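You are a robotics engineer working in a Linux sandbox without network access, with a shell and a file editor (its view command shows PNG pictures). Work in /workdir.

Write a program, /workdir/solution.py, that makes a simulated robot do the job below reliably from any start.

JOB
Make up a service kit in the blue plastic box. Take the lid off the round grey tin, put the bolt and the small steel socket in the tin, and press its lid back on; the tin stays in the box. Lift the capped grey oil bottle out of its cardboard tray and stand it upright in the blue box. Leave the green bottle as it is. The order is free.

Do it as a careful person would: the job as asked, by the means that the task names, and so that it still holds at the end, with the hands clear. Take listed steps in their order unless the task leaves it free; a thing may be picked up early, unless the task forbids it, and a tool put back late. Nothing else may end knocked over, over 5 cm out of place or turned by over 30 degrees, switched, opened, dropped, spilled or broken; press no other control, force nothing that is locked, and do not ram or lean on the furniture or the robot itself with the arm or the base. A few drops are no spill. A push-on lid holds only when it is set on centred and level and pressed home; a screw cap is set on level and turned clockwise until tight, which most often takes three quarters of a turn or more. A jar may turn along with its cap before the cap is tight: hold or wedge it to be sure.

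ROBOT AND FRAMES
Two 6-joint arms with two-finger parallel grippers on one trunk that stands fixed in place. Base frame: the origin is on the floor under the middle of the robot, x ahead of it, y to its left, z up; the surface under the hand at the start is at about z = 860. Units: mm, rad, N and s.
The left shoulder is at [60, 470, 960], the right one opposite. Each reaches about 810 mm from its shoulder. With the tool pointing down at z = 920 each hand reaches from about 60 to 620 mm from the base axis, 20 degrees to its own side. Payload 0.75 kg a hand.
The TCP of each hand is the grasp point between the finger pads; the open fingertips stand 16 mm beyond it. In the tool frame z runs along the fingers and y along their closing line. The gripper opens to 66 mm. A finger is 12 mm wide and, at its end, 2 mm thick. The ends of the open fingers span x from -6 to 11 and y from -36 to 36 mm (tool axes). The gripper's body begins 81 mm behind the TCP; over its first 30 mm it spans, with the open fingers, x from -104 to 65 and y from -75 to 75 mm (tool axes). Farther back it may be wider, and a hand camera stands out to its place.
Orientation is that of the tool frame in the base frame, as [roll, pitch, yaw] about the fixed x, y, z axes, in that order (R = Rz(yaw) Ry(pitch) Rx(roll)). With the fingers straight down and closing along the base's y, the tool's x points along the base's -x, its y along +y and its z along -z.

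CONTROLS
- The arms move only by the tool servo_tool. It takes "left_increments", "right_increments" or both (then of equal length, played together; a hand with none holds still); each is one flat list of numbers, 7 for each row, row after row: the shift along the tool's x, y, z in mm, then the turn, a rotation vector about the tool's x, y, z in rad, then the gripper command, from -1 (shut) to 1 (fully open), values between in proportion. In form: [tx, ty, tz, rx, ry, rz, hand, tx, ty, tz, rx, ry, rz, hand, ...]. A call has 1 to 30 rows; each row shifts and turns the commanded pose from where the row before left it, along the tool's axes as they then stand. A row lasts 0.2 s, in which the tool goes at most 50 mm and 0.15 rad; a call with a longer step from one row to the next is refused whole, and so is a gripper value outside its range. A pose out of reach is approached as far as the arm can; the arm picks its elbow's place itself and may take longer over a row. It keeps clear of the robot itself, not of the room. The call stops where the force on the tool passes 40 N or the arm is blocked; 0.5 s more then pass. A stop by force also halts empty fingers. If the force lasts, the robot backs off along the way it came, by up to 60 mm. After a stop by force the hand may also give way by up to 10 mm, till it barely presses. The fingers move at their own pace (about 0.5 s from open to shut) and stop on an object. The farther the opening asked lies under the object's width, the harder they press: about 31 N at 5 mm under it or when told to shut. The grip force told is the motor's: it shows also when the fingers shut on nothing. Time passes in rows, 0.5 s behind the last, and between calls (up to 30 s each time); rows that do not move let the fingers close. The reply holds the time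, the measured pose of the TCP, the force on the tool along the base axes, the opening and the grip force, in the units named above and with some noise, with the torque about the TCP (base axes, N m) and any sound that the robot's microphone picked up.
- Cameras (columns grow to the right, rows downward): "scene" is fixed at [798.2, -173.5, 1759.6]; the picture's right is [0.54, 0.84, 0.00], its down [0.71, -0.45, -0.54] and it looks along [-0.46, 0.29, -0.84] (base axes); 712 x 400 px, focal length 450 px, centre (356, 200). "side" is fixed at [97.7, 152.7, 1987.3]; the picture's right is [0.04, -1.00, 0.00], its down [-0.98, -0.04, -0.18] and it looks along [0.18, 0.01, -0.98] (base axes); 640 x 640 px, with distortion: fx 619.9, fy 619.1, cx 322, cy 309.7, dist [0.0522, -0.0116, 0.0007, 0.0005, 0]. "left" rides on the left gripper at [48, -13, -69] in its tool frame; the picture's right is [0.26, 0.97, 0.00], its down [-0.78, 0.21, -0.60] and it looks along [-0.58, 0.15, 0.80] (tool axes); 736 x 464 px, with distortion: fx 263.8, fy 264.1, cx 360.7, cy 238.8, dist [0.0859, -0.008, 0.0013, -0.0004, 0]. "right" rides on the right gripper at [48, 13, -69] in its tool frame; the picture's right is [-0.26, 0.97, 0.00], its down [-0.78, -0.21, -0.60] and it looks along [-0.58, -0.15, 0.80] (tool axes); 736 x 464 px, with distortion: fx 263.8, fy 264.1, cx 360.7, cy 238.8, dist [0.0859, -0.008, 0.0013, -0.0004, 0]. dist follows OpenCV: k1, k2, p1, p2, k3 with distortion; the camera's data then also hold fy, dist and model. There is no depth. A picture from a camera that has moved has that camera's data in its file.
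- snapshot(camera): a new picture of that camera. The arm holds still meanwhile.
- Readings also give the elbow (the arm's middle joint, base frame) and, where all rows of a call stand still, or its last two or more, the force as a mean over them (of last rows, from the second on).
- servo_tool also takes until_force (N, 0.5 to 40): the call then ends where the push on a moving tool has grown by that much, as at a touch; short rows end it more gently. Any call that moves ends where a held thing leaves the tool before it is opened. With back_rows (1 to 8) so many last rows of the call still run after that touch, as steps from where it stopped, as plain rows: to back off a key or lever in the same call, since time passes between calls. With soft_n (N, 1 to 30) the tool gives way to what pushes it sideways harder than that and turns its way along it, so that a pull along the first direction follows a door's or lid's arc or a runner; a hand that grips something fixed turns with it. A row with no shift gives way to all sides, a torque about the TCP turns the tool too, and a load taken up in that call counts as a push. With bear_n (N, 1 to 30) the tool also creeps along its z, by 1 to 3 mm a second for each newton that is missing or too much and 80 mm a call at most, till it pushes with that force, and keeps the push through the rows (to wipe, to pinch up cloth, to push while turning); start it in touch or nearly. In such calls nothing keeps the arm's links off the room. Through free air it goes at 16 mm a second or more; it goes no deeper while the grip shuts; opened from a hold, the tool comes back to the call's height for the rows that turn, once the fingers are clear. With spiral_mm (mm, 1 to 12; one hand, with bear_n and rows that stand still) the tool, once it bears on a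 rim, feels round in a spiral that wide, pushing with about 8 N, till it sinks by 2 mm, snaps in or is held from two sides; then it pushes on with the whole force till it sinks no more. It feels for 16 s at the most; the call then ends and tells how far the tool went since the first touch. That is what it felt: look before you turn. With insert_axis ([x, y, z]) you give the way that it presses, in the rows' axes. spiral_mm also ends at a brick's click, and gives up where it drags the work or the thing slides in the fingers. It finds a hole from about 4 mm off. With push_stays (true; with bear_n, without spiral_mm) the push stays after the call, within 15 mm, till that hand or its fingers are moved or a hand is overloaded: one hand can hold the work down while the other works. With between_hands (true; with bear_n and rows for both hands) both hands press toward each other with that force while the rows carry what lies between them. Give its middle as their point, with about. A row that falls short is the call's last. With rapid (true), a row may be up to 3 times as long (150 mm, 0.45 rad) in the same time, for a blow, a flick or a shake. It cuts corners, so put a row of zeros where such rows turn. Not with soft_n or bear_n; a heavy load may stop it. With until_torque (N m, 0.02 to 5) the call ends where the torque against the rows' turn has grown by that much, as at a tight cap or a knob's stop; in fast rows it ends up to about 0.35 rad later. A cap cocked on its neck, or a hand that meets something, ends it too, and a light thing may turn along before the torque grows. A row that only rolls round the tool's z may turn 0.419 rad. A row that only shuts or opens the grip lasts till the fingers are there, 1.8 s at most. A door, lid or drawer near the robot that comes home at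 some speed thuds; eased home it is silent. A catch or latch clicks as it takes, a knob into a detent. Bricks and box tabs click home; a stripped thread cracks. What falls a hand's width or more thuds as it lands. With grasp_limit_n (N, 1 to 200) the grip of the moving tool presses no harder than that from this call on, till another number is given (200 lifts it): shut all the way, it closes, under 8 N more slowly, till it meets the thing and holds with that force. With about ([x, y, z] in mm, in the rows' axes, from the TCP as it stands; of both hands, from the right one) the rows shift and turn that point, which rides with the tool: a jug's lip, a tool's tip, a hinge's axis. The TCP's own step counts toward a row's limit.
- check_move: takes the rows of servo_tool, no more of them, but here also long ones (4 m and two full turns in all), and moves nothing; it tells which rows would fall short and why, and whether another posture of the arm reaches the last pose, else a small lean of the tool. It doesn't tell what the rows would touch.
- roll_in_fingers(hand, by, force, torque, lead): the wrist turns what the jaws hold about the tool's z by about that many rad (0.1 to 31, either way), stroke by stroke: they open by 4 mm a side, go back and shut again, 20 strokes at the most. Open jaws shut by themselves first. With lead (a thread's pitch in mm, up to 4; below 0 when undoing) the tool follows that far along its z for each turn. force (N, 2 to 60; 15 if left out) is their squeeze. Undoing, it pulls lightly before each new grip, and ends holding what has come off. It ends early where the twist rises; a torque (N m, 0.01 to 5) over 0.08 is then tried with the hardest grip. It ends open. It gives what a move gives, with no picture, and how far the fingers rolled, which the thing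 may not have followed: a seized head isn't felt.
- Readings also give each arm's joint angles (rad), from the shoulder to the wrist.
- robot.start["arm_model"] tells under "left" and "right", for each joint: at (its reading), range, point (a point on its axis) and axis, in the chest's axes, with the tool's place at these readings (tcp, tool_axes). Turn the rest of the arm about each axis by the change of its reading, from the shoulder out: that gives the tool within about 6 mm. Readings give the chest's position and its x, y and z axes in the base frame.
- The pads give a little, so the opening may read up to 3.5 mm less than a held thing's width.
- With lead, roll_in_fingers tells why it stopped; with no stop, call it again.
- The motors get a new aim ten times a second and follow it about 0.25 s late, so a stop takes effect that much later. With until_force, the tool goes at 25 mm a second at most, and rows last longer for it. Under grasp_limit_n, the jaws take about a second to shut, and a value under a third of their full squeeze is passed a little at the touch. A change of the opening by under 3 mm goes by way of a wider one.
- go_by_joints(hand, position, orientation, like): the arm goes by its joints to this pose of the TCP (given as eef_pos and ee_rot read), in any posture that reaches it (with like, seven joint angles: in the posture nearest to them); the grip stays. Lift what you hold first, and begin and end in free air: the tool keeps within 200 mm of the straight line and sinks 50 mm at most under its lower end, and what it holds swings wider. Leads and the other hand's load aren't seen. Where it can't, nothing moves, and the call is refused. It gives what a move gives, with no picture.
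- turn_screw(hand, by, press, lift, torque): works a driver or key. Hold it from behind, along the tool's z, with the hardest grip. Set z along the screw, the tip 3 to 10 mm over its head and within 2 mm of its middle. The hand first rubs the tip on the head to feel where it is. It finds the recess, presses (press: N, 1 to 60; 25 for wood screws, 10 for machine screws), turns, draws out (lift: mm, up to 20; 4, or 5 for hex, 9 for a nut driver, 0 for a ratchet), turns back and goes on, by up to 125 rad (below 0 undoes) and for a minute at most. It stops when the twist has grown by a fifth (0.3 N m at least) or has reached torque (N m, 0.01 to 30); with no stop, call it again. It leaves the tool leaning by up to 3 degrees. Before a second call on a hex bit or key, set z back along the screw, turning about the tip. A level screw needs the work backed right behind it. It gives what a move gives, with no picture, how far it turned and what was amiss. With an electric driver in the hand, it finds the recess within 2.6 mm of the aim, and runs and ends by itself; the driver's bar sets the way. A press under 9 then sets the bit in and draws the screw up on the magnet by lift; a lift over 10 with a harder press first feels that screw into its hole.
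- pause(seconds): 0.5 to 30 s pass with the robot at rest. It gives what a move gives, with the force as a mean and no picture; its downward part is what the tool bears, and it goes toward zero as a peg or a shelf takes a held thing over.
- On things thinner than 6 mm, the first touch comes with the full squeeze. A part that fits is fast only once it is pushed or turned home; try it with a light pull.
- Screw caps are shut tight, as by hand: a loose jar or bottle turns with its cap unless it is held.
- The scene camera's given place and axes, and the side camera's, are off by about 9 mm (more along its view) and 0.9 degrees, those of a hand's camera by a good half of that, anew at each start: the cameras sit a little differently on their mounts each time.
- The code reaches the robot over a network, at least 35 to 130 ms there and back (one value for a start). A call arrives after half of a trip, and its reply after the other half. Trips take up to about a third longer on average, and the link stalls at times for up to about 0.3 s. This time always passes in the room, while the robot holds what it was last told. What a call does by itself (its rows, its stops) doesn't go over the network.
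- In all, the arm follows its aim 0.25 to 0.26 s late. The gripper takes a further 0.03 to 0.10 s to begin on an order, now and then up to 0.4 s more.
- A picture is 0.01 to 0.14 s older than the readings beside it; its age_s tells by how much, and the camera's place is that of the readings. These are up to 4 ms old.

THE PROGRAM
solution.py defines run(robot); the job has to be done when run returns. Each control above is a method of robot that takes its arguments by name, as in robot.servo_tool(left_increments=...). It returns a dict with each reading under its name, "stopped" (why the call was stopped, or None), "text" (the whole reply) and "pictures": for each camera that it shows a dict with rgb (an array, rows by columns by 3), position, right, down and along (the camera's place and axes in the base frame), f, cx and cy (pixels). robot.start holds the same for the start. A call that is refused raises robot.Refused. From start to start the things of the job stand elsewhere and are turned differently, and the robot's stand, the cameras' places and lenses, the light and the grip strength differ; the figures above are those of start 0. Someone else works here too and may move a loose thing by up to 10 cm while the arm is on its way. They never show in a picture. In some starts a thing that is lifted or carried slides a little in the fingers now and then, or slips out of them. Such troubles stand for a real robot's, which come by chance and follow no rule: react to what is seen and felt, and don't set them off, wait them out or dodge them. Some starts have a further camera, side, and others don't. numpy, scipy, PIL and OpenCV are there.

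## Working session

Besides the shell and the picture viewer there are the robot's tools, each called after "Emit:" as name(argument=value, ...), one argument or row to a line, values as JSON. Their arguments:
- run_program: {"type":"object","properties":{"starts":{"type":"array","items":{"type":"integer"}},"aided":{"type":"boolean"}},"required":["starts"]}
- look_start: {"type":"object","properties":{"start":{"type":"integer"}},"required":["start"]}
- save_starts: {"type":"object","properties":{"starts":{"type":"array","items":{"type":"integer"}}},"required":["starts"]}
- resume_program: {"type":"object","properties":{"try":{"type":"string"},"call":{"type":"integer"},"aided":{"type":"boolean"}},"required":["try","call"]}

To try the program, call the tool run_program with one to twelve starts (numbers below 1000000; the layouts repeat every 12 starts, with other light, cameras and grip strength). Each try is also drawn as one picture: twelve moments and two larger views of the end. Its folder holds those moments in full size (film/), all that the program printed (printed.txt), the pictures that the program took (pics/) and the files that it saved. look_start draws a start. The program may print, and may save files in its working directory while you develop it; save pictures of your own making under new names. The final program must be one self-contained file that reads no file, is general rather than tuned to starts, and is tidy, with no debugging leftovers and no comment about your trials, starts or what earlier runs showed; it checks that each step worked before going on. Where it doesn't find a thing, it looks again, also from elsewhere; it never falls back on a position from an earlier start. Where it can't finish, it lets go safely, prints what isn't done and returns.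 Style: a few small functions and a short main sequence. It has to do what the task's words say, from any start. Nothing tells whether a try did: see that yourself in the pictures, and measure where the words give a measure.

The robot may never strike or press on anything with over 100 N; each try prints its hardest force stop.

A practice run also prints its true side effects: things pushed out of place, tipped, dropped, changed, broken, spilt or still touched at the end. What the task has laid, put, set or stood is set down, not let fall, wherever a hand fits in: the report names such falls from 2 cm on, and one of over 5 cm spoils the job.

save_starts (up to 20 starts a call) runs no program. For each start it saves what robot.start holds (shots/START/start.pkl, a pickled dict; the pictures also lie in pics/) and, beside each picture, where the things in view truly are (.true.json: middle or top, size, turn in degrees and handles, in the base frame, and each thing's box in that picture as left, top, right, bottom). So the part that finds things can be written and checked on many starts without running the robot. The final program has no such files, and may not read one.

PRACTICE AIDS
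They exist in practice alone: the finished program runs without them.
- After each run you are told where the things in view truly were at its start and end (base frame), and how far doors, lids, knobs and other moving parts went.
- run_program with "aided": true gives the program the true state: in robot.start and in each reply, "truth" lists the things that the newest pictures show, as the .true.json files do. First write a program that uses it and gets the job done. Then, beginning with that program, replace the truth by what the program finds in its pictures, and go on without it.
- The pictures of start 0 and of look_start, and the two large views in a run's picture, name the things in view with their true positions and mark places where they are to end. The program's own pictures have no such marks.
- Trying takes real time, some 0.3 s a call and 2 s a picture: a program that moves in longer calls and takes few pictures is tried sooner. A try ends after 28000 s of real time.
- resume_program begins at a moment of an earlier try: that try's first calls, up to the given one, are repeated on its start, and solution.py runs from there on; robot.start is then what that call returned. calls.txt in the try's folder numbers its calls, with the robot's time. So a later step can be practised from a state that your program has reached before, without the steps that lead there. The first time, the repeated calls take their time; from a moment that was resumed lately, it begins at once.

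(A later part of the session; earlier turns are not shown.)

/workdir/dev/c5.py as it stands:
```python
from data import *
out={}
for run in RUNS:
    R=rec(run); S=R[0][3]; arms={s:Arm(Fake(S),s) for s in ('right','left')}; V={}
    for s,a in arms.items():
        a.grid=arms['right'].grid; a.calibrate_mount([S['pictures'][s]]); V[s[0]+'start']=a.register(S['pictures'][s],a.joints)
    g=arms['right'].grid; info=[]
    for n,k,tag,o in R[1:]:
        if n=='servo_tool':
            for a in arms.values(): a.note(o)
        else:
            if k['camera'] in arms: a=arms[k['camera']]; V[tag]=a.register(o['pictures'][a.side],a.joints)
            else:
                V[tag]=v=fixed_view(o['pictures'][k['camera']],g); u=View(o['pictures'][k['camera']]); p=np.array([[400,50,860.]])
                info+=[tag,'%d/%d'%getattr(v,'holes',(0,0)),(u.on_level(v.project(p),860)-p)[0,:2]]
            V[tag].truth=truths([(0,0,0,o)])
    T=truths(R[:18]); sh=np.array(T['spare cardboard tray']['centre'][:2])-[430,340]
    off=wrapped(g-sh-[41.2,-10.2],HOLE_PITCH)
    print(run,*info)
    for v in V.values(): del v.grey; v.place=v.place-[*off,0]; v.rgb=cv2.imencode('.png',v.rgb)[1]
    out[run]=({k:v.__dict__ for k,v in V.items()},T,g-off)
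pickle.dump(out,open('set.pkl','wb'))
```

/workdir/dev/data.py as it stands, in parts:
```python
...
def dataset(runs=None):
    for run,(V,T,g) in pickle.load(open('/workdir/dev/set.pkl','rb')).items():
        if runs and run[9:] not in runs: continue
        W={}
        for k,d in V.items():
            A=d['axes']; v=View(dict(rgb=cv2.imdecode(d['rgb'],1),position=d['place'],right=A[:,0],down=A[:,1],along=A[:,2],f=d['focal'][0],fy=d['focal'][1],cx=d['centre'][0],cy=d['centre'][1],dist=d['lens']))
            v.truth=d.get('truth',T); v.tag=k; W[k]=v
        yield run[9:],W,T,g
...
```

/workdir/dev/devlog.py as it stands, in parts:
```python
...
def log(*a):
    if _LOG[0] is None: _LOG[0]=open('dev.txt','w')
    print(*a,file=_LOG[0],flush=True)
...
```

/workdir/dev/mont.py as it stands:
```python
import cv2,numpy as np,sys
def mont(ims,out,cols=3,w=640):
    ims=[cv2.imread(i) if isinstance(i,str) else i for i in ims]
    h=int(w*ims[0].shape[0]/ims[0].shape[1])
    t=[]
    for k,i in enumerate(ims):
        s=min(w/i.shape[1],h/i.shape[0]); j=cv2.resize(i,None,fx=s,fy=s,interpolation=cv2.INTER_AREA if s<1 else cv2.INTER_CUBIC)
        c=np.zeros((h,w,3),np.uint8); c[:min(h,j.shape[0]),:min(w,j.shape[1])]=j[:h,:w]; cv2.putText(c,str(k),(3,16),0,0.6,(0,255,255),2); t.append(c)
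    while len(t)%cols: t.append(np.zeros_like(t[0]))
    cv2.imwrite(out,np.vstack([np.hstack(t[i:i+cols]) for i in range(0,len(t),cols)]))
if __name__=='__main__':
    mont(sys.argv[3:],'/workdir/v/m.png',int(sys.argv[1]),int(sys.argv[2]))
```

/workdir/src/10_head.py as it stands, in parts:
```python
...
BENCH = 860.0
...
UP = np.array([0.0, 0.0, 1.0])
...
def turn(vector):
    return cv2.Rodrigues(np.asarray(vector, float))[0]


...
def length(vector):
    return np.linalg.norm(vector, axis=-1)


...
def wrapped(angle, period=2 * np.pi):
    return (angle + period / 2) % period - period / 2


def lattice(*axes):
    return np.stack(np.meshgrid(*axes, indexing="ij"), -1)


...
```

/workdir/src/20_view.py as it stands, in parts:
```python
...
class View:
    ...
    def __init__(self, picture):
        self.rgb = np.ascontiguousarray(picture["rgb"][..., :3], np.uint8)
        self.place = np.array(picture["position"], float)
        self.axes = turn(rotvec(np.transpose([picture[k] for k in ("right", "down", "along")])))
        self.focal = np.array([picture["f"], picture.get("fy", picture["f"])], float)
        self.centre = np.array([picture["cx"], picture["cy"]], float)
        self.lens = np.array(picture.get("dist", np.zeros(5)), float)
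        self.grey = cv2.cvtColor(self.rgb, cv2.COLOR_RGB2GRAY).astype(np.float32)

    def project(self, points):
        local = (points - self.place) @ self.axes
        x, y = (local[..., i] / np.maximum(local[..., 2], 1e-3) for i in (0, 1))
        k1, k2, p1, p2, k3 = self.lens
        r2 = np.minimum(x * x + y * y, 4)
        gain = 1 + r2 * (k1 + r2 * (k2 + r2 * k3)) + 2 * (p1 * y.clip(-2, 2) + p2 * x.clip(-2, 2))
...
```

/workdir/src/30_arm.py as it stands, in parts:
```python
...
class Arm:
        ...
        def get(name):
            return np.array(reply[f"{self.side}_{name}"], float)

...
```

View /workdir/v/m.png

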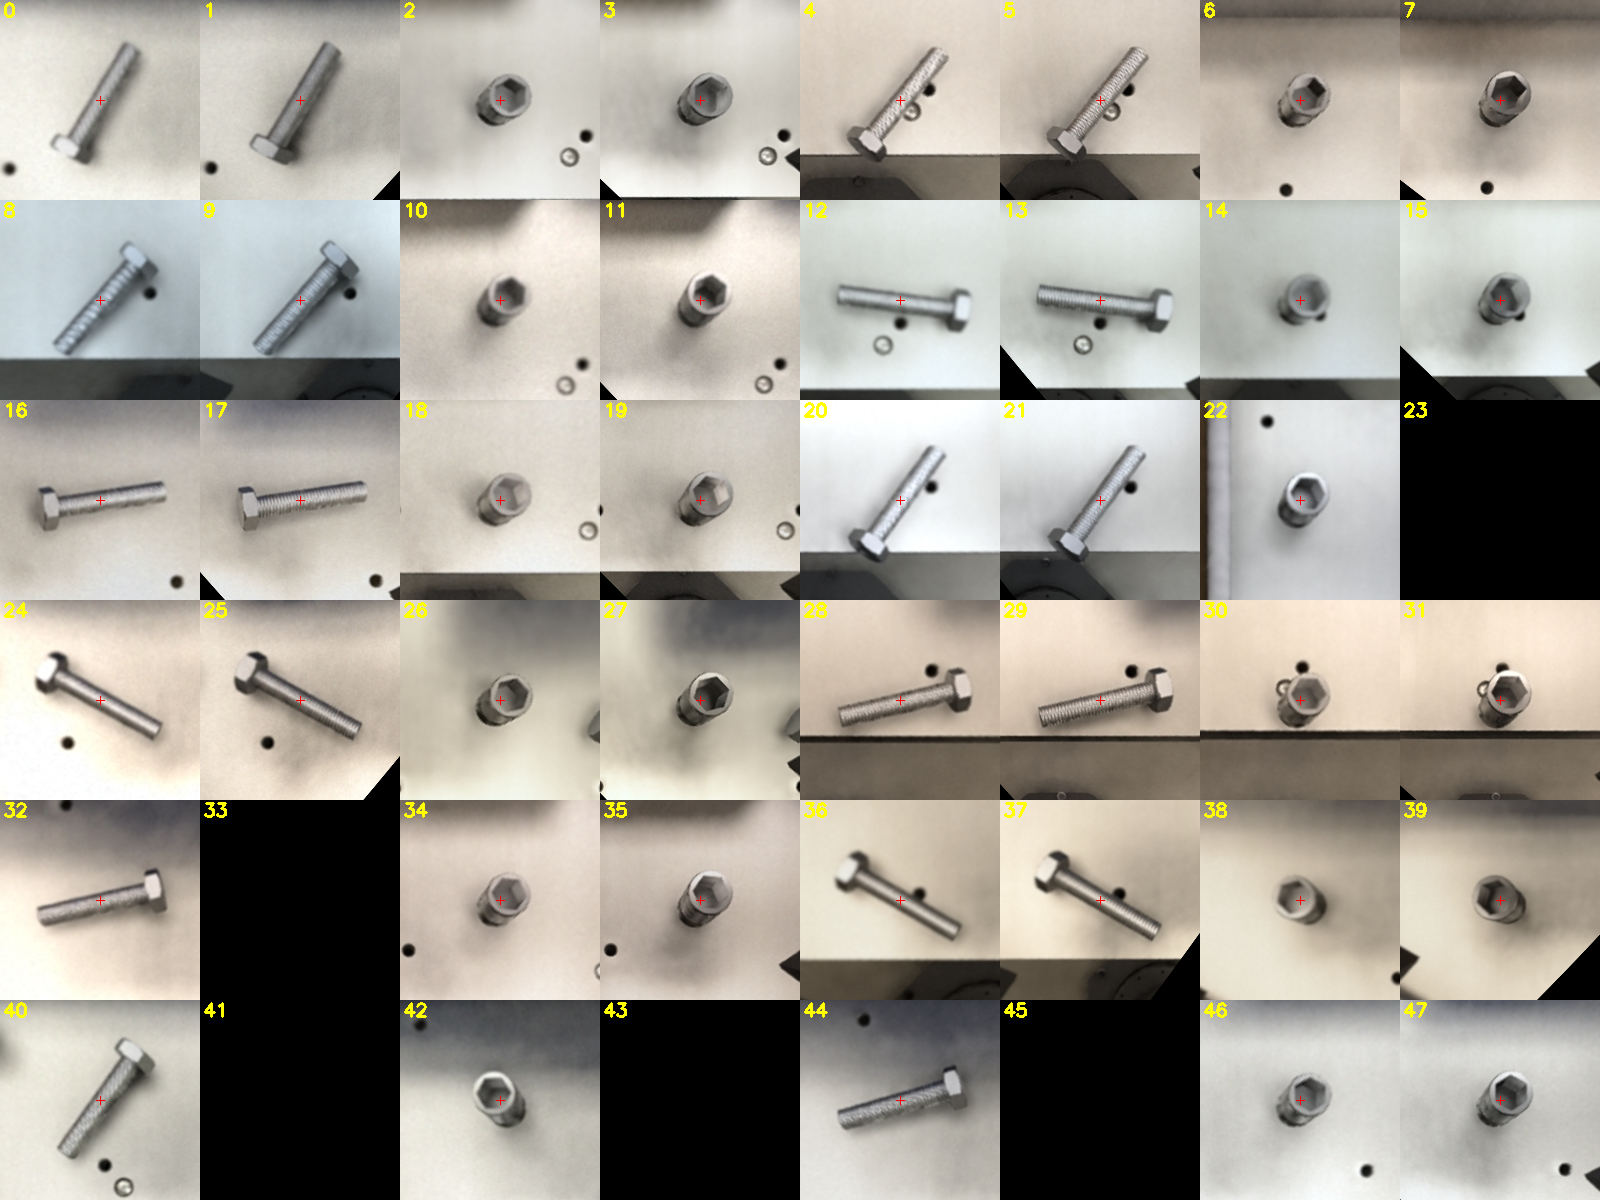

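```bash
cd /workdir; cat > src/40_things.py <<'E'

# ---------------------------------------------------------------- things

def contrast(rgb, more, less):
    """How far one colour channel outshines another, from -1 to 1."""
    more, less = rgb[..., more].astype(np.float32), rgb[..., less].astype(np.float32)
    return (more - less) / (more + less + 20)


def ramp(value, low, high):
    return np.clip((value - low) / (high - low), 0, 1)


def blue(rgb):
    return ramp(contrast(rgb, 2, 0), 0.12, 0.34)


def unblue(rgb):
    return 1 - blue(rgb)


def red(rgb):
    return ramp(contrast(rgb, 0, 1), 0.2, 0.4)


def green(rgb):
    return ramp(np.minimum(contrast(rgb, 1, 0), contrast(rgb, 1, 2)), 0.08, 0.2)


def brown(rgb):
    return ramp(contrast(rgb, 0, 2), 0.1, 0.24) * (1 - red(rgb)) * (1 - green(rgb))


def speck(rgb):
    """What stands out from its surroundings on a map of the bench."""
    grey = cv2.cvtColor(rgb, cv2.COLOR_RGB2GRAY)
    ground = cv2.medianBlur(grey, 2 * int(22 / CELL) + 1).astype(np.float32)
    return ramp(np.abs(grey - ground) / (ground + 30), 0.03, 0.16)


def rings(*sections):
    """A shape as level rings of points, each ring (height, half length, half width, corner radius)."""
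    way = toward_all((np.arange(32) + 0.5) * np.pi / 16)
    return np.array([np.sign(way) * [a - r, b - r, 0] + r * way + z * UP for z, a, b, r in sections])


def toward_all(angles):
    return np.c_[np.cos(angles), np.sin(angles), 0 * angles]


def lathe(*sections):
    return rings(*[(z, r, r, r) for z, r in sections])


def facets(shape):
    """The four-sided facets between a shape's rings."""
    ahead = np.roll(shape, 1, 1)
    return np.stack([shape[:-1], ahead[:-1], ahead[1:], shape[1:]], 2).reshape(-1, 4, 3)


def skin(shape):
    """Points a few millimetres apart all over a shape's facets."""
    points = []
    for a, b, c, d in facets(shape):
        u, v = lattice(*[np.linspace(0, 1, 2 + int(length(side) / 6)) for side in (c - d, d - a)]).reshape(-1, 2).T
        points.append(a + np.outer(u, b - a) + np.outer(v, d - a) + np.outer(u * v, a - b + c - d))
    points = np.vstack(points)
    return points[np.unique(np.round(points / 3), axis=0, return_index=True)[1]]


CELL = 1.5


class Thing:
    """A thing on the bench. It is found by its `mark`, a level ring filled with the colour `tint`."""

    def __init__(self, name, shape, tint, mark, foot=BENCH):
        self.name, self.shape, self.tint, self.mark = name, shape, tint, mark
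        self.skin = skin(shape)
        self.place, self.yaw, self.known = foot * UP, 0.0, False

    def posed(self, points):
        return self.place + points @ turn(self.yaw * UP).T


def level_map(views, tint, cells, screens=()):
    """The mean tint that the views show at these level cells; NaN where nothing is seen of them."""
    total, count = np.zeros(cells.shape[:2]), np.zeros(cells.shape[:2])
    corner, step = cells[0, 0], cells[1, 0, 0] - cells[0, 0, 0]
    for view in views:
        pixels = view.project(cells).astype(np.float32)
        seen = cv2.remap(view.clear, pixels, None, cv2.INTER_NEAREST)
        hidden = np.zeros_like(seen)
        for thing in screens:
            rays = thing.posed(facets(thing.shape)) - view.place
            shadows = view.place + rays * (corner[2] - view.place[2]) / np.minimum(rays[..., 2:], -20)
            for shadow in (shadows - corner)[..., 1::-1] / step:
                cv2.fillConvexPoly(hidden, shadow.astype(np.int32), 1)
        seen &= 1 - cv2.dilate(hidden, np.ones((7, 7), np.uint8))
        weight = seen * view.focal[0] / length(cells - view.place)
        total += weight * tint(cv2.remap(view.rgb, pixels, None, cv2.INTER_LINEAR, borderMode=cv2.BORDER_REPLICATE))
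        count += weight
    return np.where(count > 0, total / np.maximum(count, 1e-6), np.nan)


def spot(thing, views, middle, reach, screens=()):
    """Search round `middle` for the thing's mark; give how well it shows (0 to 1), its place and its yaw."""
    height, half_length, half_width, radius = thing.mark
    step = max(CELL, half_length / 50)
    band = max(6, half_width / 4)
    spans = [np.arange(-r, r, step) + m for m, r in zip(middle, np.add(reach, [half_length + 30] * 2))]
    cells = lattice(*spans, [thing.place[2] + height])[:, :, 0]
    votes = level_map(views, thing.tint, cells, screens)
    span = np.arange(-int((half_length + half_width + band) / step), 1) * step
    span = np.r_[span, -span[-2::-1]]
    best = -1, None, None
    for yaw in np.arange(0, np.pi, np.pi if half_length == half_width else min(0.07, 3 / half_length)):
        local = np.abs(lattice(span, span) @ turn(yaw * UP)[:2, :2]) - [half_length - radius, half_width - radius]
        out = length(np.maximum(local, 0)) + np.minimum(local.max(-1), 0) - radius
        inside, outside = ramp(out, step / 2, -step / 2) * (out > -4 * band), ramp(out, 0, step) * (out < band + 1)
        score = (cv2.filter2D(np.nan_to_num(votes, nan=0.2), -1, inside / inside.sum())
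                 - cv2.filter2D(np.nan_to_num(votes, nan=0.2), -1, outside / outside.sum()))
        score[(np.abs(cells[..., :2] - middle[:2]) > reach).any(-1)] = -1
        if score.max() > best[0]:
            peak = np.unravel_index(score.argmax(), score.shape)
            around = tuple(slice(max(i - 2, 0), i + 3) for i in peak)
            weight = np.maximum(score[around] - score.max() + 0.1, 0)
            best = score.max(), np.average(cells[around].reshape(-1, 3), 0, weight.ravel()) - height * UP, yaw
    return best


def make_things():
    bottle = rings((0, 58.5, 29, 16), (147, 58.5, 29, 16), (170, 45, 26, 20), (192, 17, 17, 17), (204, 20, 20, 20),
                   (226, 20, 20, 20), (226, 1, 1, 1))
    return [Thing("box", rings((0, 137, 87, 12), (62, 143, 93, 14), (62, 150, 100, 18), (75, 150, 100, 18), (75, 140, 90, 12)), blue, (72, 150, 100, 18)),
            Thing("tray", rings((0, 229.5, 103, 1), (52, 229.5, 103, 1)), brown, (52, 228, 101, 1)),
            Thing("oil bottle", bottle, red, (218, 20, 20, 20), BENCH + 3),
            Thing("green bottle", bottle, red, (218, 20, 20, 20), BENCH + 3),
            Thing("tin", lathe((0, 43), (70, 43)), unblue, (70, 43, 43, 43), BENCH + 4),
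            Thing("lid", lathe((0, 45.5), (16, 45.5), (26, 6), (35, 6), (35, 11), (44, 11), (44, 1)), brown, (40, 11, 11, 11), BENCH + 60),
            Thing("bolt", rings((0, 29, 8, 2), (15, 29, 8, 2), (15, 22, 1, 1)), speck, (7, 29, 5.5, 1)),
            Thing("socket", lathe((0, 9), (28, 9), (28, 1)), speck, (14, 10, 10, 10))]
E
python3 - <<'E'
s=open('/workdir/src/20_view.py').read()
s=s.replace('''.astype(np.float32)

    def project''','''.astype(np.float32)
        brightness = cv2.blur(self.rgb.max(2), (3, 3))
        _, labels, sizes, _ = cv2.connectedComponentsWithStats((brightness < 0.3 * np.percentile(brightness, 95)).view(np.uint8))
        black = (labels > 0) & (sizes[labels, cv2.CC_STAT_AREA] > 2000)
        self.clear = cv2.erode((~black).view(np.uint8), np.ones((7, 7), np.uint8))  # not hidden by the robot

    def project''')
open('/workdir/src/20_view.py','w').write(s)
E
cat > dev/p1.py <<'E'
from data import *
import time
NAMES={'box':'parts box','tray':'spare cardboard tray','oil bottle':'slideway oil bottle','green bottle':'coolant bottle','tin':'bolt tin','lid':'lid','bolt':'bolt','socket':'socket'}
mode=sys.argv[1]
for run,V,T,g in dataset(sys.argv[2:]):
    t0=time.time()
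    S=[v for k,v in V.items() if k[1:] in('start','s1','s2','s3','park') or k=='scene' and mode!='h' or k=='side' and mode=='a']
    box,tray,oil,grn,tin,lid,bolt,sock=make_things(); out=[]
    def do(t,views,mid,reach,scr=(),T=T):
        q,p,y=spot(t,views,np.array(mid),reach,scr); t.place,t.yaw=p,y
        names=[NAMES[t.name]] if 'bottle' not in t.name else ['slideway oil bottle','coolant bottle']
        tr=min((T[n] for n in names),key=lambda tr:length(p[:2]-tr['centre'][:2])); d=p[:2]-tr['centre'][:2]
        dy=np.degrees(wrapped(y-np.radians(tr['yaw']+90*(t is tray)),np.pi)) if t.mark[1]!=t.mark[2] else 0
        out.append(f'{t.name[:4]} {q:.2f} {d[0]:.1f},{d[1]:.1f}'+(f',{dy:.0f}°' if dy else '')+' |')
    do(box,S,(430,0),(200,400)); do(tray,S,(430,200),(130,400)); do(oil,S,tray.place[:2],(200,330)); do(grn,S,tray.place[:2],(200,330),[oil]); do(lid,S,box.place[:2],(120,120))
    for t in (oil,grn):
        tr=min((T[n] for n in ['slideway oil bottle','coolant bottle']),key=lambda tr:length(t.place[:2]-tr['centre'][:2])); t.yaw=np.radians(tr['yaw'])
    tin.place[:2]=lid.place[:2]
    scr=[box,tray,oil,grn,tin,lid]
    do(bolt,S,(370,0),(190,350),scr); do(sock,S,(370,0),(190,350),scr+[bolt])
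    for t,o in ((bolt,sock),(sock,bolt)):
        for k,v in V.items():
            if t.name in k: do(t,[v],t.place[:2],(110,110),scr+[o],{**T,**v.truth})
    print(run,*out,'%.0fs'%(time.time()-t0),flush=True)
E
cd dev; python3 p1.py a
```

```text
12 box 0.59 -1.6,-0.2,1° | tray 0.59 -1.9,-0.1,-0° | oil  0.51 -1.0,-0.6 | gree 0.43 -0.7,-0.3 | lid 0.79 -1.3,-0.4 | bolt 0.57 218.1,178.3,31° | sock 0.44 81.7,-9.4 | bolt 0.34 212.8,229.2,35° | bolt 0.30 109.7,262.1,35° | sock 0.67 1.3,-3.0 | sock 0.68 1.6,-3.8 | 9s
13 box 0.56 -1.6,-0.3,1° | tray 0.60 -2.5,3.9,-0° | oil  0.52 -1.5,-1.2 | gree 0.43 -0.7,-0.1 | lid 0.78 -1.3,-0.5 | bolt 0.55 -20.5,4.0,-52° | sock 0.49 274.1,-383.6 | bolt 0.56 46.0,86.8,76° | bolt 0.57 60.2,90.2,-52° | sock 0.40 203.4,-276.4 | sock 0.40 199.2,-270.9 | 9s
14 box 0.61 -2.1,-1.2,1° | tray 0.64 -2.9,-4.7,-0° | oil  0.51 -1.7,-1.3 | gree 0.51 -2.0,-0.6 | lid 0.60 -1.7,-0.5 | bolt 0.52 251.8,112.7,44° | sock 0.50 -1.1,0.2 | bolt 0.74 149.0,146.2,44° | bolt 0.75 164.7,164.0,44° | sock 0.63 -0.5,-2.0 | sock 0.56 48.0,-43.8 | 9s
15 box 0.58 -1.9,-0.8,1° | tray 0.57 -2.7,-0.3,-0° | oil  0.50 -1.2,-0.6 | gree 0.45 -1.6,-0.5 | lid 0.73 -1.6,0.1 | bolt 0.61 -1.4,0.9,-1° | sock 0.49 260.4,-79.0 | bolt 0.57 -2.6,1.3,-1° | bolt 0.54 -6.0,0.4,3° | sock 0.47 243.7,-52.5 | sock 0.37 201.7,-54.1 | 9s
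16 box 0.51 -1.8,-0.2,1° | tray 0.56 -2.0,-13.4,-0° | oil  0.48 -1.1,-0.1 | gree 0.45 -0.6,-1.5 | lid 0.80 -1.2,-0.4 | bolt 0.62 -95.7,106.8,-2° | sock 0.49 267.8,-27.3 | bolt 0.51 -1.8,3.6,2° | bolt 0.52 -3.4,0.3,6° | sock 0.19 251.8,81.4 | sock 0.18 241.3,87.6 | 9s
17 box 0.59 -1.7,-0.3,-0° | tray 0.56 -0.9,3.9,-0° | oil  0.51 -0.2,-0.9 | gree 0.48 -0.7,-1.1 | lid 0.65 -1.4,-0.3 | bolt 0.62 -53.2,-244.5,-54° | sock 0.53 107.8,52.7 | bolt 0.12 4.3,-313.1,-70° | bolt 0.09 -4.3,-328.8,-78° | sock 0.62 0.2,-1.3 | 9s
6 box 0.52 -2.3,-0.1,-0° | tray 0.63 -2.6,-8.9,-0° | oil  0.51 -0.4,-0.4 | gree 0.51 0.5,-1.1 | lid 0.77 -1.2,-0.3 | bolt 0.63 0.1,-0.0,0° | sock 0.57 -1.3,-0.6 | bolt 0.61 -2.3,-3.5,0° | bolt 0.60 -3.1,-0.8,4° | sock 0.59 -61.4,-64.9 | sock 0.50 -58.2,-59.1 | 11s
19 box 0.52 -2.6,-0.2,-0° | tray 0.53 -2.1,-8.9,-0° | oil  0.48 -1.3,-0.8 | gree 0.48 -2.4,-0.8 | lid 0.78 -1.5,-0.9 | bolt 0.50 -97.8,-301.4,-9° | sock 0.39 283.3,29.3 | bolt 0.09 3.5,-332.4,-33° | bolt 0.12 71.8,-440.6,-9° | sock 0.12 191.7,-35.3 | sock 0.28 179.8,-52.0 | 10s
20 box 0.52 -1.6,0.0,1° | tray 0.52 -1.1,-0.1,-0° | oil  0.45 -0.9,-0.2 | gree 0.48 -1.6,-0.3 | lid 0.81 -1.2,-0.5 | bolt 0.55 193.2,253.7,79° | sock 0.62 -0.4,-0.5 | bolt 0.23 85.6,319.5,79° | sock 0.65 0.4,-1.9 | sock 0.60 1.2,-3.1 | 10s
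9 box 0.46 -1.3,0.1,1° | tray 0.55 -1.8,-4.5,-0° | oil  0.50 -1.5,-0.9 | gree 0.46 9.3,1.4 | lid 0.79 -0.9,-0.5 | bolt 0.59 -50.8,-120.7,29° | sock 0.43 235.0,195.9 | bolt 0.48 -20.7,-45.2,33° | bolt 0.51 2.7,0.2,-3° | sock 0.20 164.5,240.8 | sock 0.49 83.9,260.8 | 11s
10 box 0.55 -3.4,-0.4,1° | tray 0.58 -1.9,-4.5,-0° | oil  0.49 -0.9,-0.5 | gree 0.46 -0.4,-0.5 | lid 0.78 -1.1,-0.6 | bolt 0.59 -136.2,224.1,-50° | sock 0.55 -167.2,-78.0 | bolt 0.34 -109.5,152.5,-54° | sock 0.14 -58.0,-47.8 | 11s
23 box 0.60 -2.1,-0.3,1° | tray 0.52 -2.8,-0.1,-0° | oil  0.40 -2.7,-0.2 | gree 0.38 -17.1,-6.4 | lid 0.78 -1.5,-0.7 | bolt 0.58 111.1,254.1,76° | sock 0.57 -90.3,281.9 | bolt 0.37 15.5,203.6,-32° | sock 0.00 -198.3,184.4 | sock 0.00 -294.3,88.4 | 11s
```

```bash
cd /workdir/dev; sed -i 's/\[41.2,-10.2\]/[39.9,-10.7]/' c5.py; python3 c5.py >/dev/null; cat > p2.py <<'E'
from data import *
NAMES={'box':'parts box','tray':'spare cardboard tray','oil bottle':'slideway oil bottle','green bottle':'coolant bottle','tin':'bolt tin','lid':'lid','bolt':'bolt','socket':'socket'}
ims=[]
for run,V,T,g in dataset(sys.argv[1:]):
    S=[v for k,v in V.items() if k[1:] in('start','s1','s2','s3','park') or k in ('scene','side')]
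    th=make_things()
    for t in th: tr=T[NAMES[t.name]]; t.place[:2]=tr['centre'][:2]; t.yaw=np.radians(tr['yaw']+90*(t.name=='tray'))
    cells=lattice(np.arange(130,640,CELL),np.arange(-420,420,CELL),[867.])[:,:,0]
    for views in (S,[V.get('lbolt0') or V['rbolt0']]):
        m=level_map(views,speck,cells,th[:6]); im=np.dstack([np.nan_to_num(m)*255]*3).astype(np.uint8); im[np.isnan(m)]=(90,30,0); ims.append(im[::-1,::-1])
mont(ims,'/workdir/v/m.png',3,600)
E
python3 p2.py 12 13 19 10 23 17
```

```text
(no output)
```

View /workdir/v/m.png

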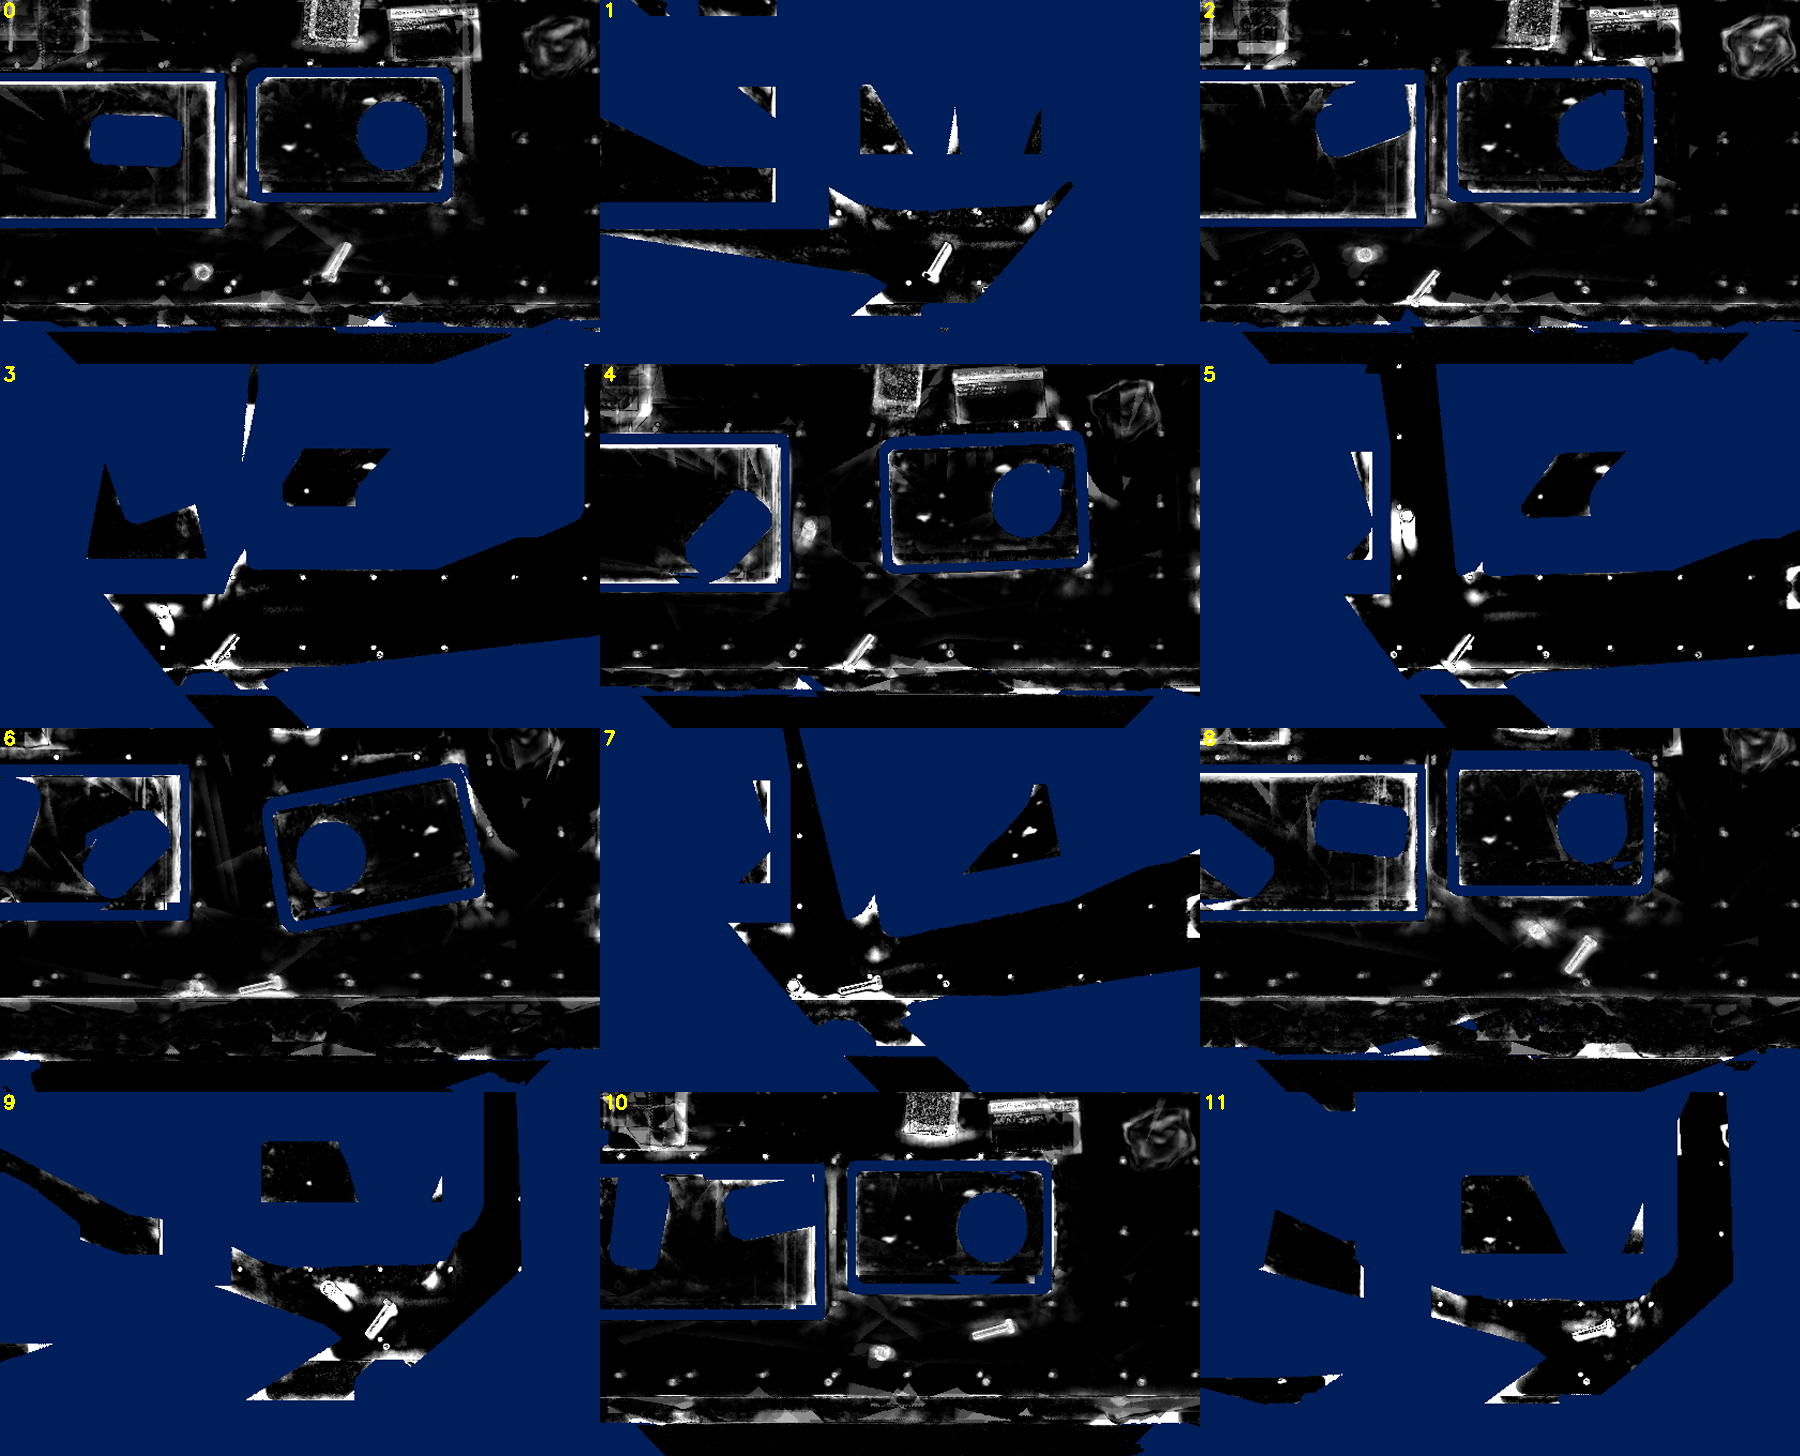

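```bash
cd /workdir; python3 - <<'E'
s=open('src/40_things.py').read()
a=s.index('def unblue'); b=s.index('def red')
s=s[:a]+s[b:]
a=s.index('def speck'); b=s.index('def rings')
s=s[:a]+s[b:]
a=s.index('CELL = 1.5')
s=s[:a]+'''def border(corners):
    """Evenly spaced points along a polygon, and their outward normals, as complex numbers."""
    corners = np.append(corners, corners[0])
    way = np.r_[0, np.cumsum(np.abs(np.diff(corners)))]
    points, ahead = (np.interp((np.arange(48) + share) * way[-1] / 48, way, corners) for share in (0.45, 0.55))
    return points, -1j * (ahead - points) / np.abs(ahead - points)


def oblong(half_length, half_width, radius):
    return rings((0, half_length, half_width, radius))[0] @ [1, 1j, 0]


class Thing:
    """A thing on the bench. It is found by its `mark`, a level outline `height` above its foot.

    With a `tint` the mark is a patch of that colour; without, it is the edge of bare metal.
    """

    def __init__(self, name, shape, foot, height, mark, tint=None):
        self.name, self.shape, self.skin = name, shape, skin(shape)
        self.height, self.mark, self.tint = height, border(mark), tint
        self.place, self.yaw, self.known = foot * UP, 0.0, False

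    def posed(self, points):
        return self.place + points @ turn(self.yaw * UP).T


def level_picture(view, cells, screens):
    """What a view shows at these level cells, and where neither the robot nor the screens hide them."""
    pixels = view.project(cells).astype(np.float32)
    corner, step = cells[0, 0], cells[1, 0, 0] - cells[0, 0, 0]
    hidden = np.zeros(cells.shape[:2], np.uint8)
    for thing in screens:
        rays = thing.posed(facets(thing.shape)) - view.place
        shadows = view.place + rays * (corner[2] - view.place[2]) / np.minimum(rays[..., 2:], -20)
        for shadow in (shadows - corner)[..., 1::-1] / step:
            cv2.fillConvexPoly(hidden, shadow.astype(np.int32), 1)
    hidden = cv2.dilate(hidden, np.ones((1 + 2 * int(4 / step),) * 2, np.uint8))
    return (cv2.remap(view.rgb, pixels, None, cv2.INTER_LINEAR, borderMode=cv2.BORDER_REPLICATE),
            cv2.remap(view.clear, pixels, None, cv2.INTER_NEAREST) > hidden)


def edge_field(views, tint, cells, screens=()):
    """The mean edges that the views show at level cells, as complex numbers up to 1 long.

    They point out of a tint's patch. Without a tint their angle is doubled, so that both ways agree.
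    """
    step = cells[1, 0, 0] - cells[0, 0, 0]
    total, count = 0, 0
    for view in views:
        rgb, seen = level_picture(view, cells, screens)
        sharpness = view.focal[0] / length(cells - view.place)
        image = tint(rgb) if tint else np.log(rgb.mean(2, np.float32) + 25)
        blur = max(0.7, 0.6 / step) if not tint else max(1, 1.2 / step)
        along_x, along_y = np.gradient(cv2.GaussianBlur(image, (0, 0), blur))
        fall = -(along_x + 1j * along_y) * 2.5 * blur
        size = np.abs(fall) + 1e-6
        fall = fall if tint else (fall / size) ** 2 * size ** 2 / (size ** 2 + 0.1 ** 2)
        total, count = total + seen * sharpness ** 2 * fall, count + seen * sharpness ** 2
    return (total / (count + 0.1)).astype(np.complex64)


def match(thing, views, middle, reach, step, yaws, screens):
    """The best match for a thing's mark on a grid of places and yaws: its score, place and yaw."""
    points, normals = thing.mark
    sides = np.round(np.angle(normals) / (np.pi / 2)).astype(int) % 4
    pad = int(np.abs(points).max() / step) + 2
    rows, columns = size = 1 + 2 * (np.broadcast_to(reach, 2) / step).astype(int)
    spans = [m + step * (np.arange(n + 2 * pad) - n // 2 - pad) for m, n in zip(middle, size)]
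    cells = lattice(*spans, [thing.place[2] + thing.height])[:, :, 0]
    field = edge_field(views, thing.tint, cells, screens)
    real, imag = field.real.copy(), field.imag.copy()
    best = -1, None, None
    for yaw in yaws:
        spin = np.exp(1j * yaw)
        sums = np.zeros((4, rows, columns), np.float32)
        for point, way, side in zip(points * spin / step, (normals * spin) ** (1 if thing.tint else 2), sides):
            i, j = pad + round(point.real), pad + round(point.imag)
            sums[side] += float(way.real) * real[i:i + rows, j:j + columns] + float(way.imag) * imag[i:i + rows, j:j + columns]
        score = np.sqrt(np.maximum(sums, 0) / np.bincount(sides)[:, None, None].astype(np.float32)).mean(0) ** 2
        if score.max() > best[0]:
            i, j = np.unravel_index(score.argmax(), score.shape)
            best = float(score.max()), cells[pad + i, pad + j] - thing.height * UP, yaw
    return best


def spot(thing, views, middle, reach, screens=()):
    """Search round `middle` for a thing; give how well it shows (0 to 1), its place and its yaw."""
    radius = np.abs(thing.mark[0])
    step = max(1.5, radius.min() / 25)
    swing = 0 if np.ptp(radius) < 1 else 1.5 * step / radius.max()
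    yaws = np.arange(0, np.pi if thing.tint else 2 * np.pi, swing or 7)
    _, place, yaw = match(thing, views, middle, reach, step, yaws, screens)
    return match(thing, views, place, 2 * step, step / 4, yaw + swing * np.linspace(-1, 1, 9 if swing else 1), screens)


def make_things():
    bottle = rings((0, 58.5, 29, 16), (147, 58.5, 29, 16), (170, 45, 26, 20), (192, 17, 17, 17), (204, 20, 20, 20),
                   (226, 20, 20, 20), (226, 1, 1, 1))
    bolt = np.array([29 + 4.8j, -22 + 4.8j, -22 + 9.5j, -29 + 9.5j])
    return [Thing("box", rings((0, 137, 87, 12), (62, 143, 93, 14), (62, 150, 100, 18), (75, 150, 100, 18), (75, 140, 90, 12)), BENCH, 72, oblong(150, 100, 18), blue),
            Thing("tray", rings((0, 229.5, 103, 1), (52, 229.5, 103, 1), (52, 217, 100, 1)), BENCH, 52, oblong(218, 101, 1), brown),
            Thing("oil bottle", bottle, BENCH + 3, 220, oblong(20, 20, 20), red),
            Thing("green bottle", bottle, BENCH + 3, 220, oblong(20, 20, 20), red),
            Thing("tin", lathe((0, 43), (70, 43)), BENCH + 4, 70, oblong(42.7, 42.7, 42.7)),
            Thing("lid", lathe((0, 45.5), (16, 45.5), (26, 6), (35, 6), (35, 11), (44, 11), (44, 1)), BENCH + 60, 40, oblong(11, 11, 11), brown),
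            Thing("bolt", rings((0, 29, 8, 2), (15, 29, 8, 2), (15, 22, 1, 1)), BENCH, 7, np.r_[bolt, bolt[::-1].conj()]),
            Thing("socket", lathe((0, 9), (28, 9), (28, 1)), BENCH, 28, oblong(8.8, 8.8, 8.8))]
'''
open('src/40_things.py','w').write(s)
s=open('dev/p1.py').read()
s=s.replace("if t.mark[1]!=t.mark[2] else 0","if t.name in ('box','tray','bolt') else 0")
open('dev/p1.py','w').write(s)
E
cd dev; python3 p1.py a
```

```text
12 box 0.35 -3.0,-0.2,-0° | tray 0.27 -3.0,-5.5,-0° | oil  0.38 -2.2,-1.0 | gree 0.32 -2.2,-0.8 | lid 0.59 -2.6,-0.9 | bolt 0.39 -2.1,-1.5,3° | sock 0.43 -1.5,-1.8 | bolt 0.48 -1.8,-0.4,-0° | bolt 0.61 -2.1,0.0,1° | sock 0.65 -1.5,-1.0 | sock 0.61 -3.4,-1.4 | 3s
13 box 0.35 -3.0,-0.2,-0° | tray 0.23 -3.0,-3.4,0° | oil  0.33 -2.5,-1.3 | gree 0.28 -2.3,-0.9 | lid 0.58 -2.6,-0.9 | bolt 0.48 -1.9,-0.6,0° | sock 0.51 -2.1,-1.5 | bolt 0.50 -1.1,-1.4,1° | bolt 0.48 -1.9,-0.6,0° | sock 0.49 -8.1,3.8 | sock 0.67 -1.8,-1.5 | 3s
14 box 0.31 -3.0,-1.3,-0° | tray 0.26 -3.0,-2.0,0° | oil  0.30 -2.9,-0.9 | gree 0.30 -2.5,-1.6 | lid 0.42 -3.0,-1.3 | bolt 0.27 -1.2,-0.8,10° | sock 0.41 -1.8,-0.8 | bolt 0.45 -3.9,-3.8,-4° | bolt 0.58 -1.6,-1.5,3° | sock 0.41 -8.1,4.9 | sock 0.48 -5.5,2.2 | 3s
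15 box 0.35 -3.0,-0.3,-0° | tray 0.23 -3.0,-1.0,-0° | oil  0.32 -2.4,-0.9 | gree 0.23 -2.2,-1.2 | lid 0.54 -2.6,-0.7 | bolt 0.39 -2.5,-1.4,1° | sock 0.39 -2.0,-0.5 | bolt 0.42 -3.2,-1.4,-1° | bolt 0.32 -2.5,2.4,7° | sock 0.58 -1.6,-0.9 | sock 0.53 -5.4,3.6 | 3s
16 box 0.31 -3.0,-0.2,-0° | tray 0.23 -3.0,-0.4,-0° | oil  0.31 -2.0,-1.0 | gree 0.27 -1.9,-1.0 | lid 0.60 -2.2,-0.9 | bolt 0.45 -1.0,-1.1,-0° | sock 0.43 -2.0,-1.0 | bolt 0.45 -0.6,-3.0,-0° | bolt 0.47 -1.0,-3.0,-0° | sock 0.53 -7.2,4.2 | sock 0.41 -7.6,4.2 | 3s
17 box 0.31 -2.0,-1.3,1° | tray 0.29 -2.0,-2.8,-0° | oil  0.29 -2.0,-1.3 | gree 0.30 -1.9,-0.6 | lid 0.50 -2.1,-0.9 | bolt 0.57 -2.0,-0.5,1° | sock 0.45 -3.4,-1.6 | bolt 0.56 -1.2,-0.9,3° | bolt 0.44 -1.6,-0.1,0° | sock 0.57 -8.6,2.9 | 3s
6 box 0.30 -3.0,-0.2,-0° | tray 0.24 -3.0,-3.4,0° | oil  0.31 -3.2,-2.1 | gree 0.29 -2.7,-1.1 | lid 0.57 -2.2,-1.0 | bolt 0.49 -1.8,-1.5,2° | sock 0.41 -1.4,-1.2 | bolt 0.55 -0.6,-0.4,1° | bolt 0.37 -4.4,-4.1,-5° | sock 0.60 -3.6,-1.2 | sock 0.70 -2.1,-1.2 | 3s
19 box 0.27 -2.9,-1.2,-0° | tray 0.26 -4.5,-3.9,1° | oil  0.31 -1.7,-0.2 | gree 0.30 -2.5,-1.0 | lid 0.56 -2.8,-1.4 | bolt 0.46 -2.4,-2.0,1° | sock 0.52 -2.1,-1.8 | bolt 0.48 -3.5,2.5,1° | bolt 0.48 -2.8,1.4,3° | sock 0.56 -2.5,-1.4 | sock 0.42 -8.1,2.8 | 3s
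20 box 0.34 -3.0,-0.2,-0° | tray 0.25 -3.0,-2.4,0° | oil  0.28 -1.8,-1.2 | gree 0.26 -3.4,-1.2 | lid 0.59 -2.2,-0.9 | bolt 0.48 -2.4,-0.8,1° | sock 0.50 -1.5,-0.5 | bolt 0.60 -3.1,-1.1,-1° | sock 0.45 -6.8,3.6 | sock 0.56 -8.2,3.6 | 4s
9 box 0.25 -3.0,-0.2,-0° | tray 0.26 -3.0,-2.4,0° | oil  0.31 -2.4,-1.7 | gree 0.27 -1.9,-1.2 | lid 0.57 -1.8,-0.9 | bolt 0.44 -1.5,-1.5,1° | sock 0.39 -1.5,-2.1 | bolt 0.39 -3.8,-4.9,0° | bolt 0.39 -3.4,-4.9,-1° | sock 0.62 -1.5,-2.5 | sock 0.57 -3.4,-4.4 | 4s
10 box 0.31 -3.8,-0.2,-0° | tray 0.25 -3.5,-2.4,0° | oil  0.37 -2.1,-0.9 | gree 0.33 -1.7,-1.2 | lid 0.57 -2.0,-0.9 | bolt 0.40 -2.9,-1.5,2° | sock 0.58 -1.8,-0.9 | bolt 0.57 -2.1,-1.1,3° | sock 0.65 -2.1,-0.5 | 3s
23 box 0.37 -3.0,-0.2,-0° | tray 0.22 -3.0,-3.4,0° | oil  0.24 -3.5,-0.7 | gree 0.24 -2.3,-0.8 | lid 0.58 -2.6,-1.3 | bolt 0.50 -2.2,-0.9,2° | sock 0.48 -2.1,-1.8 | bolt 0.53 -4.9,-1.2,4° | sock 0.59 -3.2,-1.8 | sock 0.50 -7.0,3.9 | 4s
```

```bash
cd /workdir/dev; sed -i 's/\[39.9,-10.7\]/[42.2,-9.7]/; s/v.place-\[\*off,0\]/v.place-[*off,0]/' c5.py; python3 - <<'E'
s=open('c5.py').read()
print([l for l in s.split('\n') if 'off' in l])
E
cat > p3.py <<'E'
from data import *
DS=[(run,{k:v for k,v in V.items() if 'socket' in k},T) for run,V,T,g in dataset()]
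def trial(name,f):
    E=[];Q=[]
    for run,V,T in DS:
        for k,v in V.items():
            c=np.array({**T,**v.truth}['socket']['centre'][:2]); s=make_things()[-1] if not E else s
            q,p=f(s,v,c); E.append(p[:2]-c); Q.append(q)
    E=np.array(E); print(name,np.median(E,0),np.sort(length(E-np.median(E,0))),np.min(Q))
def two(r1,r2):
    def f(s,v,c):
        a,b=border(oblong(r1,r1,r1)),border(oblong(r2,r2,r2)); s.mark=np.r_[a[0],b[0]],np.r_[a[1],b[1]]
        return spot(s,[v],c,20)[:2]
    return f
for r in ((8.8,8.8),(9,6.8),(9,6.3),(9.2,7.2)): trial(r,two(*r))
def sil(s,v,c):
    s.mark=border(oblong(8.8,8.8,8.8)); q,p,_=spot(s,[v],c,20)
    for _ in range(2):
        P=p+s.shape.reshape(-1,3); R=P-v.place; L=(v.place+R*(888-v.place[2])/R[:,2:]-p)[:,:2]
        h=cv2.convexHull(L.astype(np.float32))[:,0]; s.mark=border(h@[1,1j])
        q,p,_=match(s,[v],p,10,0.5,[0],())
    return q,p
trial('sil',sil)
E
python3 c5.py > /dev/null; python3 p3.py
```

```text
['    off=wrapped(g-sh-[42.2,-9.7],HOLE_PITCH)', "    for v in V.values(): del v.grey; v.place=v.place-[*off,0]; v.rgb=cv2.imencode('.png',v.rgb)[1]", '    out[run]=({k:v.__dict__ for k,v in V.items()},T,g-off)']
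(8.8, 8.8) [-3.8  4.1] [0.8 1.1 1.2 1.2 1.6 1.9 1.9 1.9 1.9 2.2 2.6 2.7 2.9 5.2 5.3 5.6 5.7 6.1 6.1 6.1 7.2 7.4] 0.39863666892051697
(9, 6.8) [ 0.  -0.2] [ 0.2  0.2  0.4  0.4  0.4  0.4  0.6  0.7  0.7  0.8  0.8  0.9  1.   1.1  7.4  7.4  7.9  8.2  8.4  8.8  9.  10.8] 0.31815028190612793
(9, 6.3) [ 0.  -0.2] [0.2 0.2 0.2 0.2 0.2 0.2 0.4 0.4 0.4 0.7 0.7 0.8 0.8 0.8 0.9 0.9 5.8 7.4 7.4 7.8 9.1 9.3] 0.2922687232494354
(9.2, 7.2) [ 0.4 -0.4] [ 0.   0.   0.4  0.4  0.4  0.4  0.4  0.4  0.4  0.4  0.4  0.8  0.8  0.8  0.8  1.1  6.6  6.7  7.2  8.6  9.5 11.4] 0.2964928448200226
sil [-0.6  0.2] [0.1 0.2 0.3 0.3 0.5 0.6 0.6 0.6 0.7 0.9 0.9 0.9 0.9 0.9 0.9 0.9 1.1 1.1 1.2 1.3 1.8 1.9] 0.5154882073402405
```

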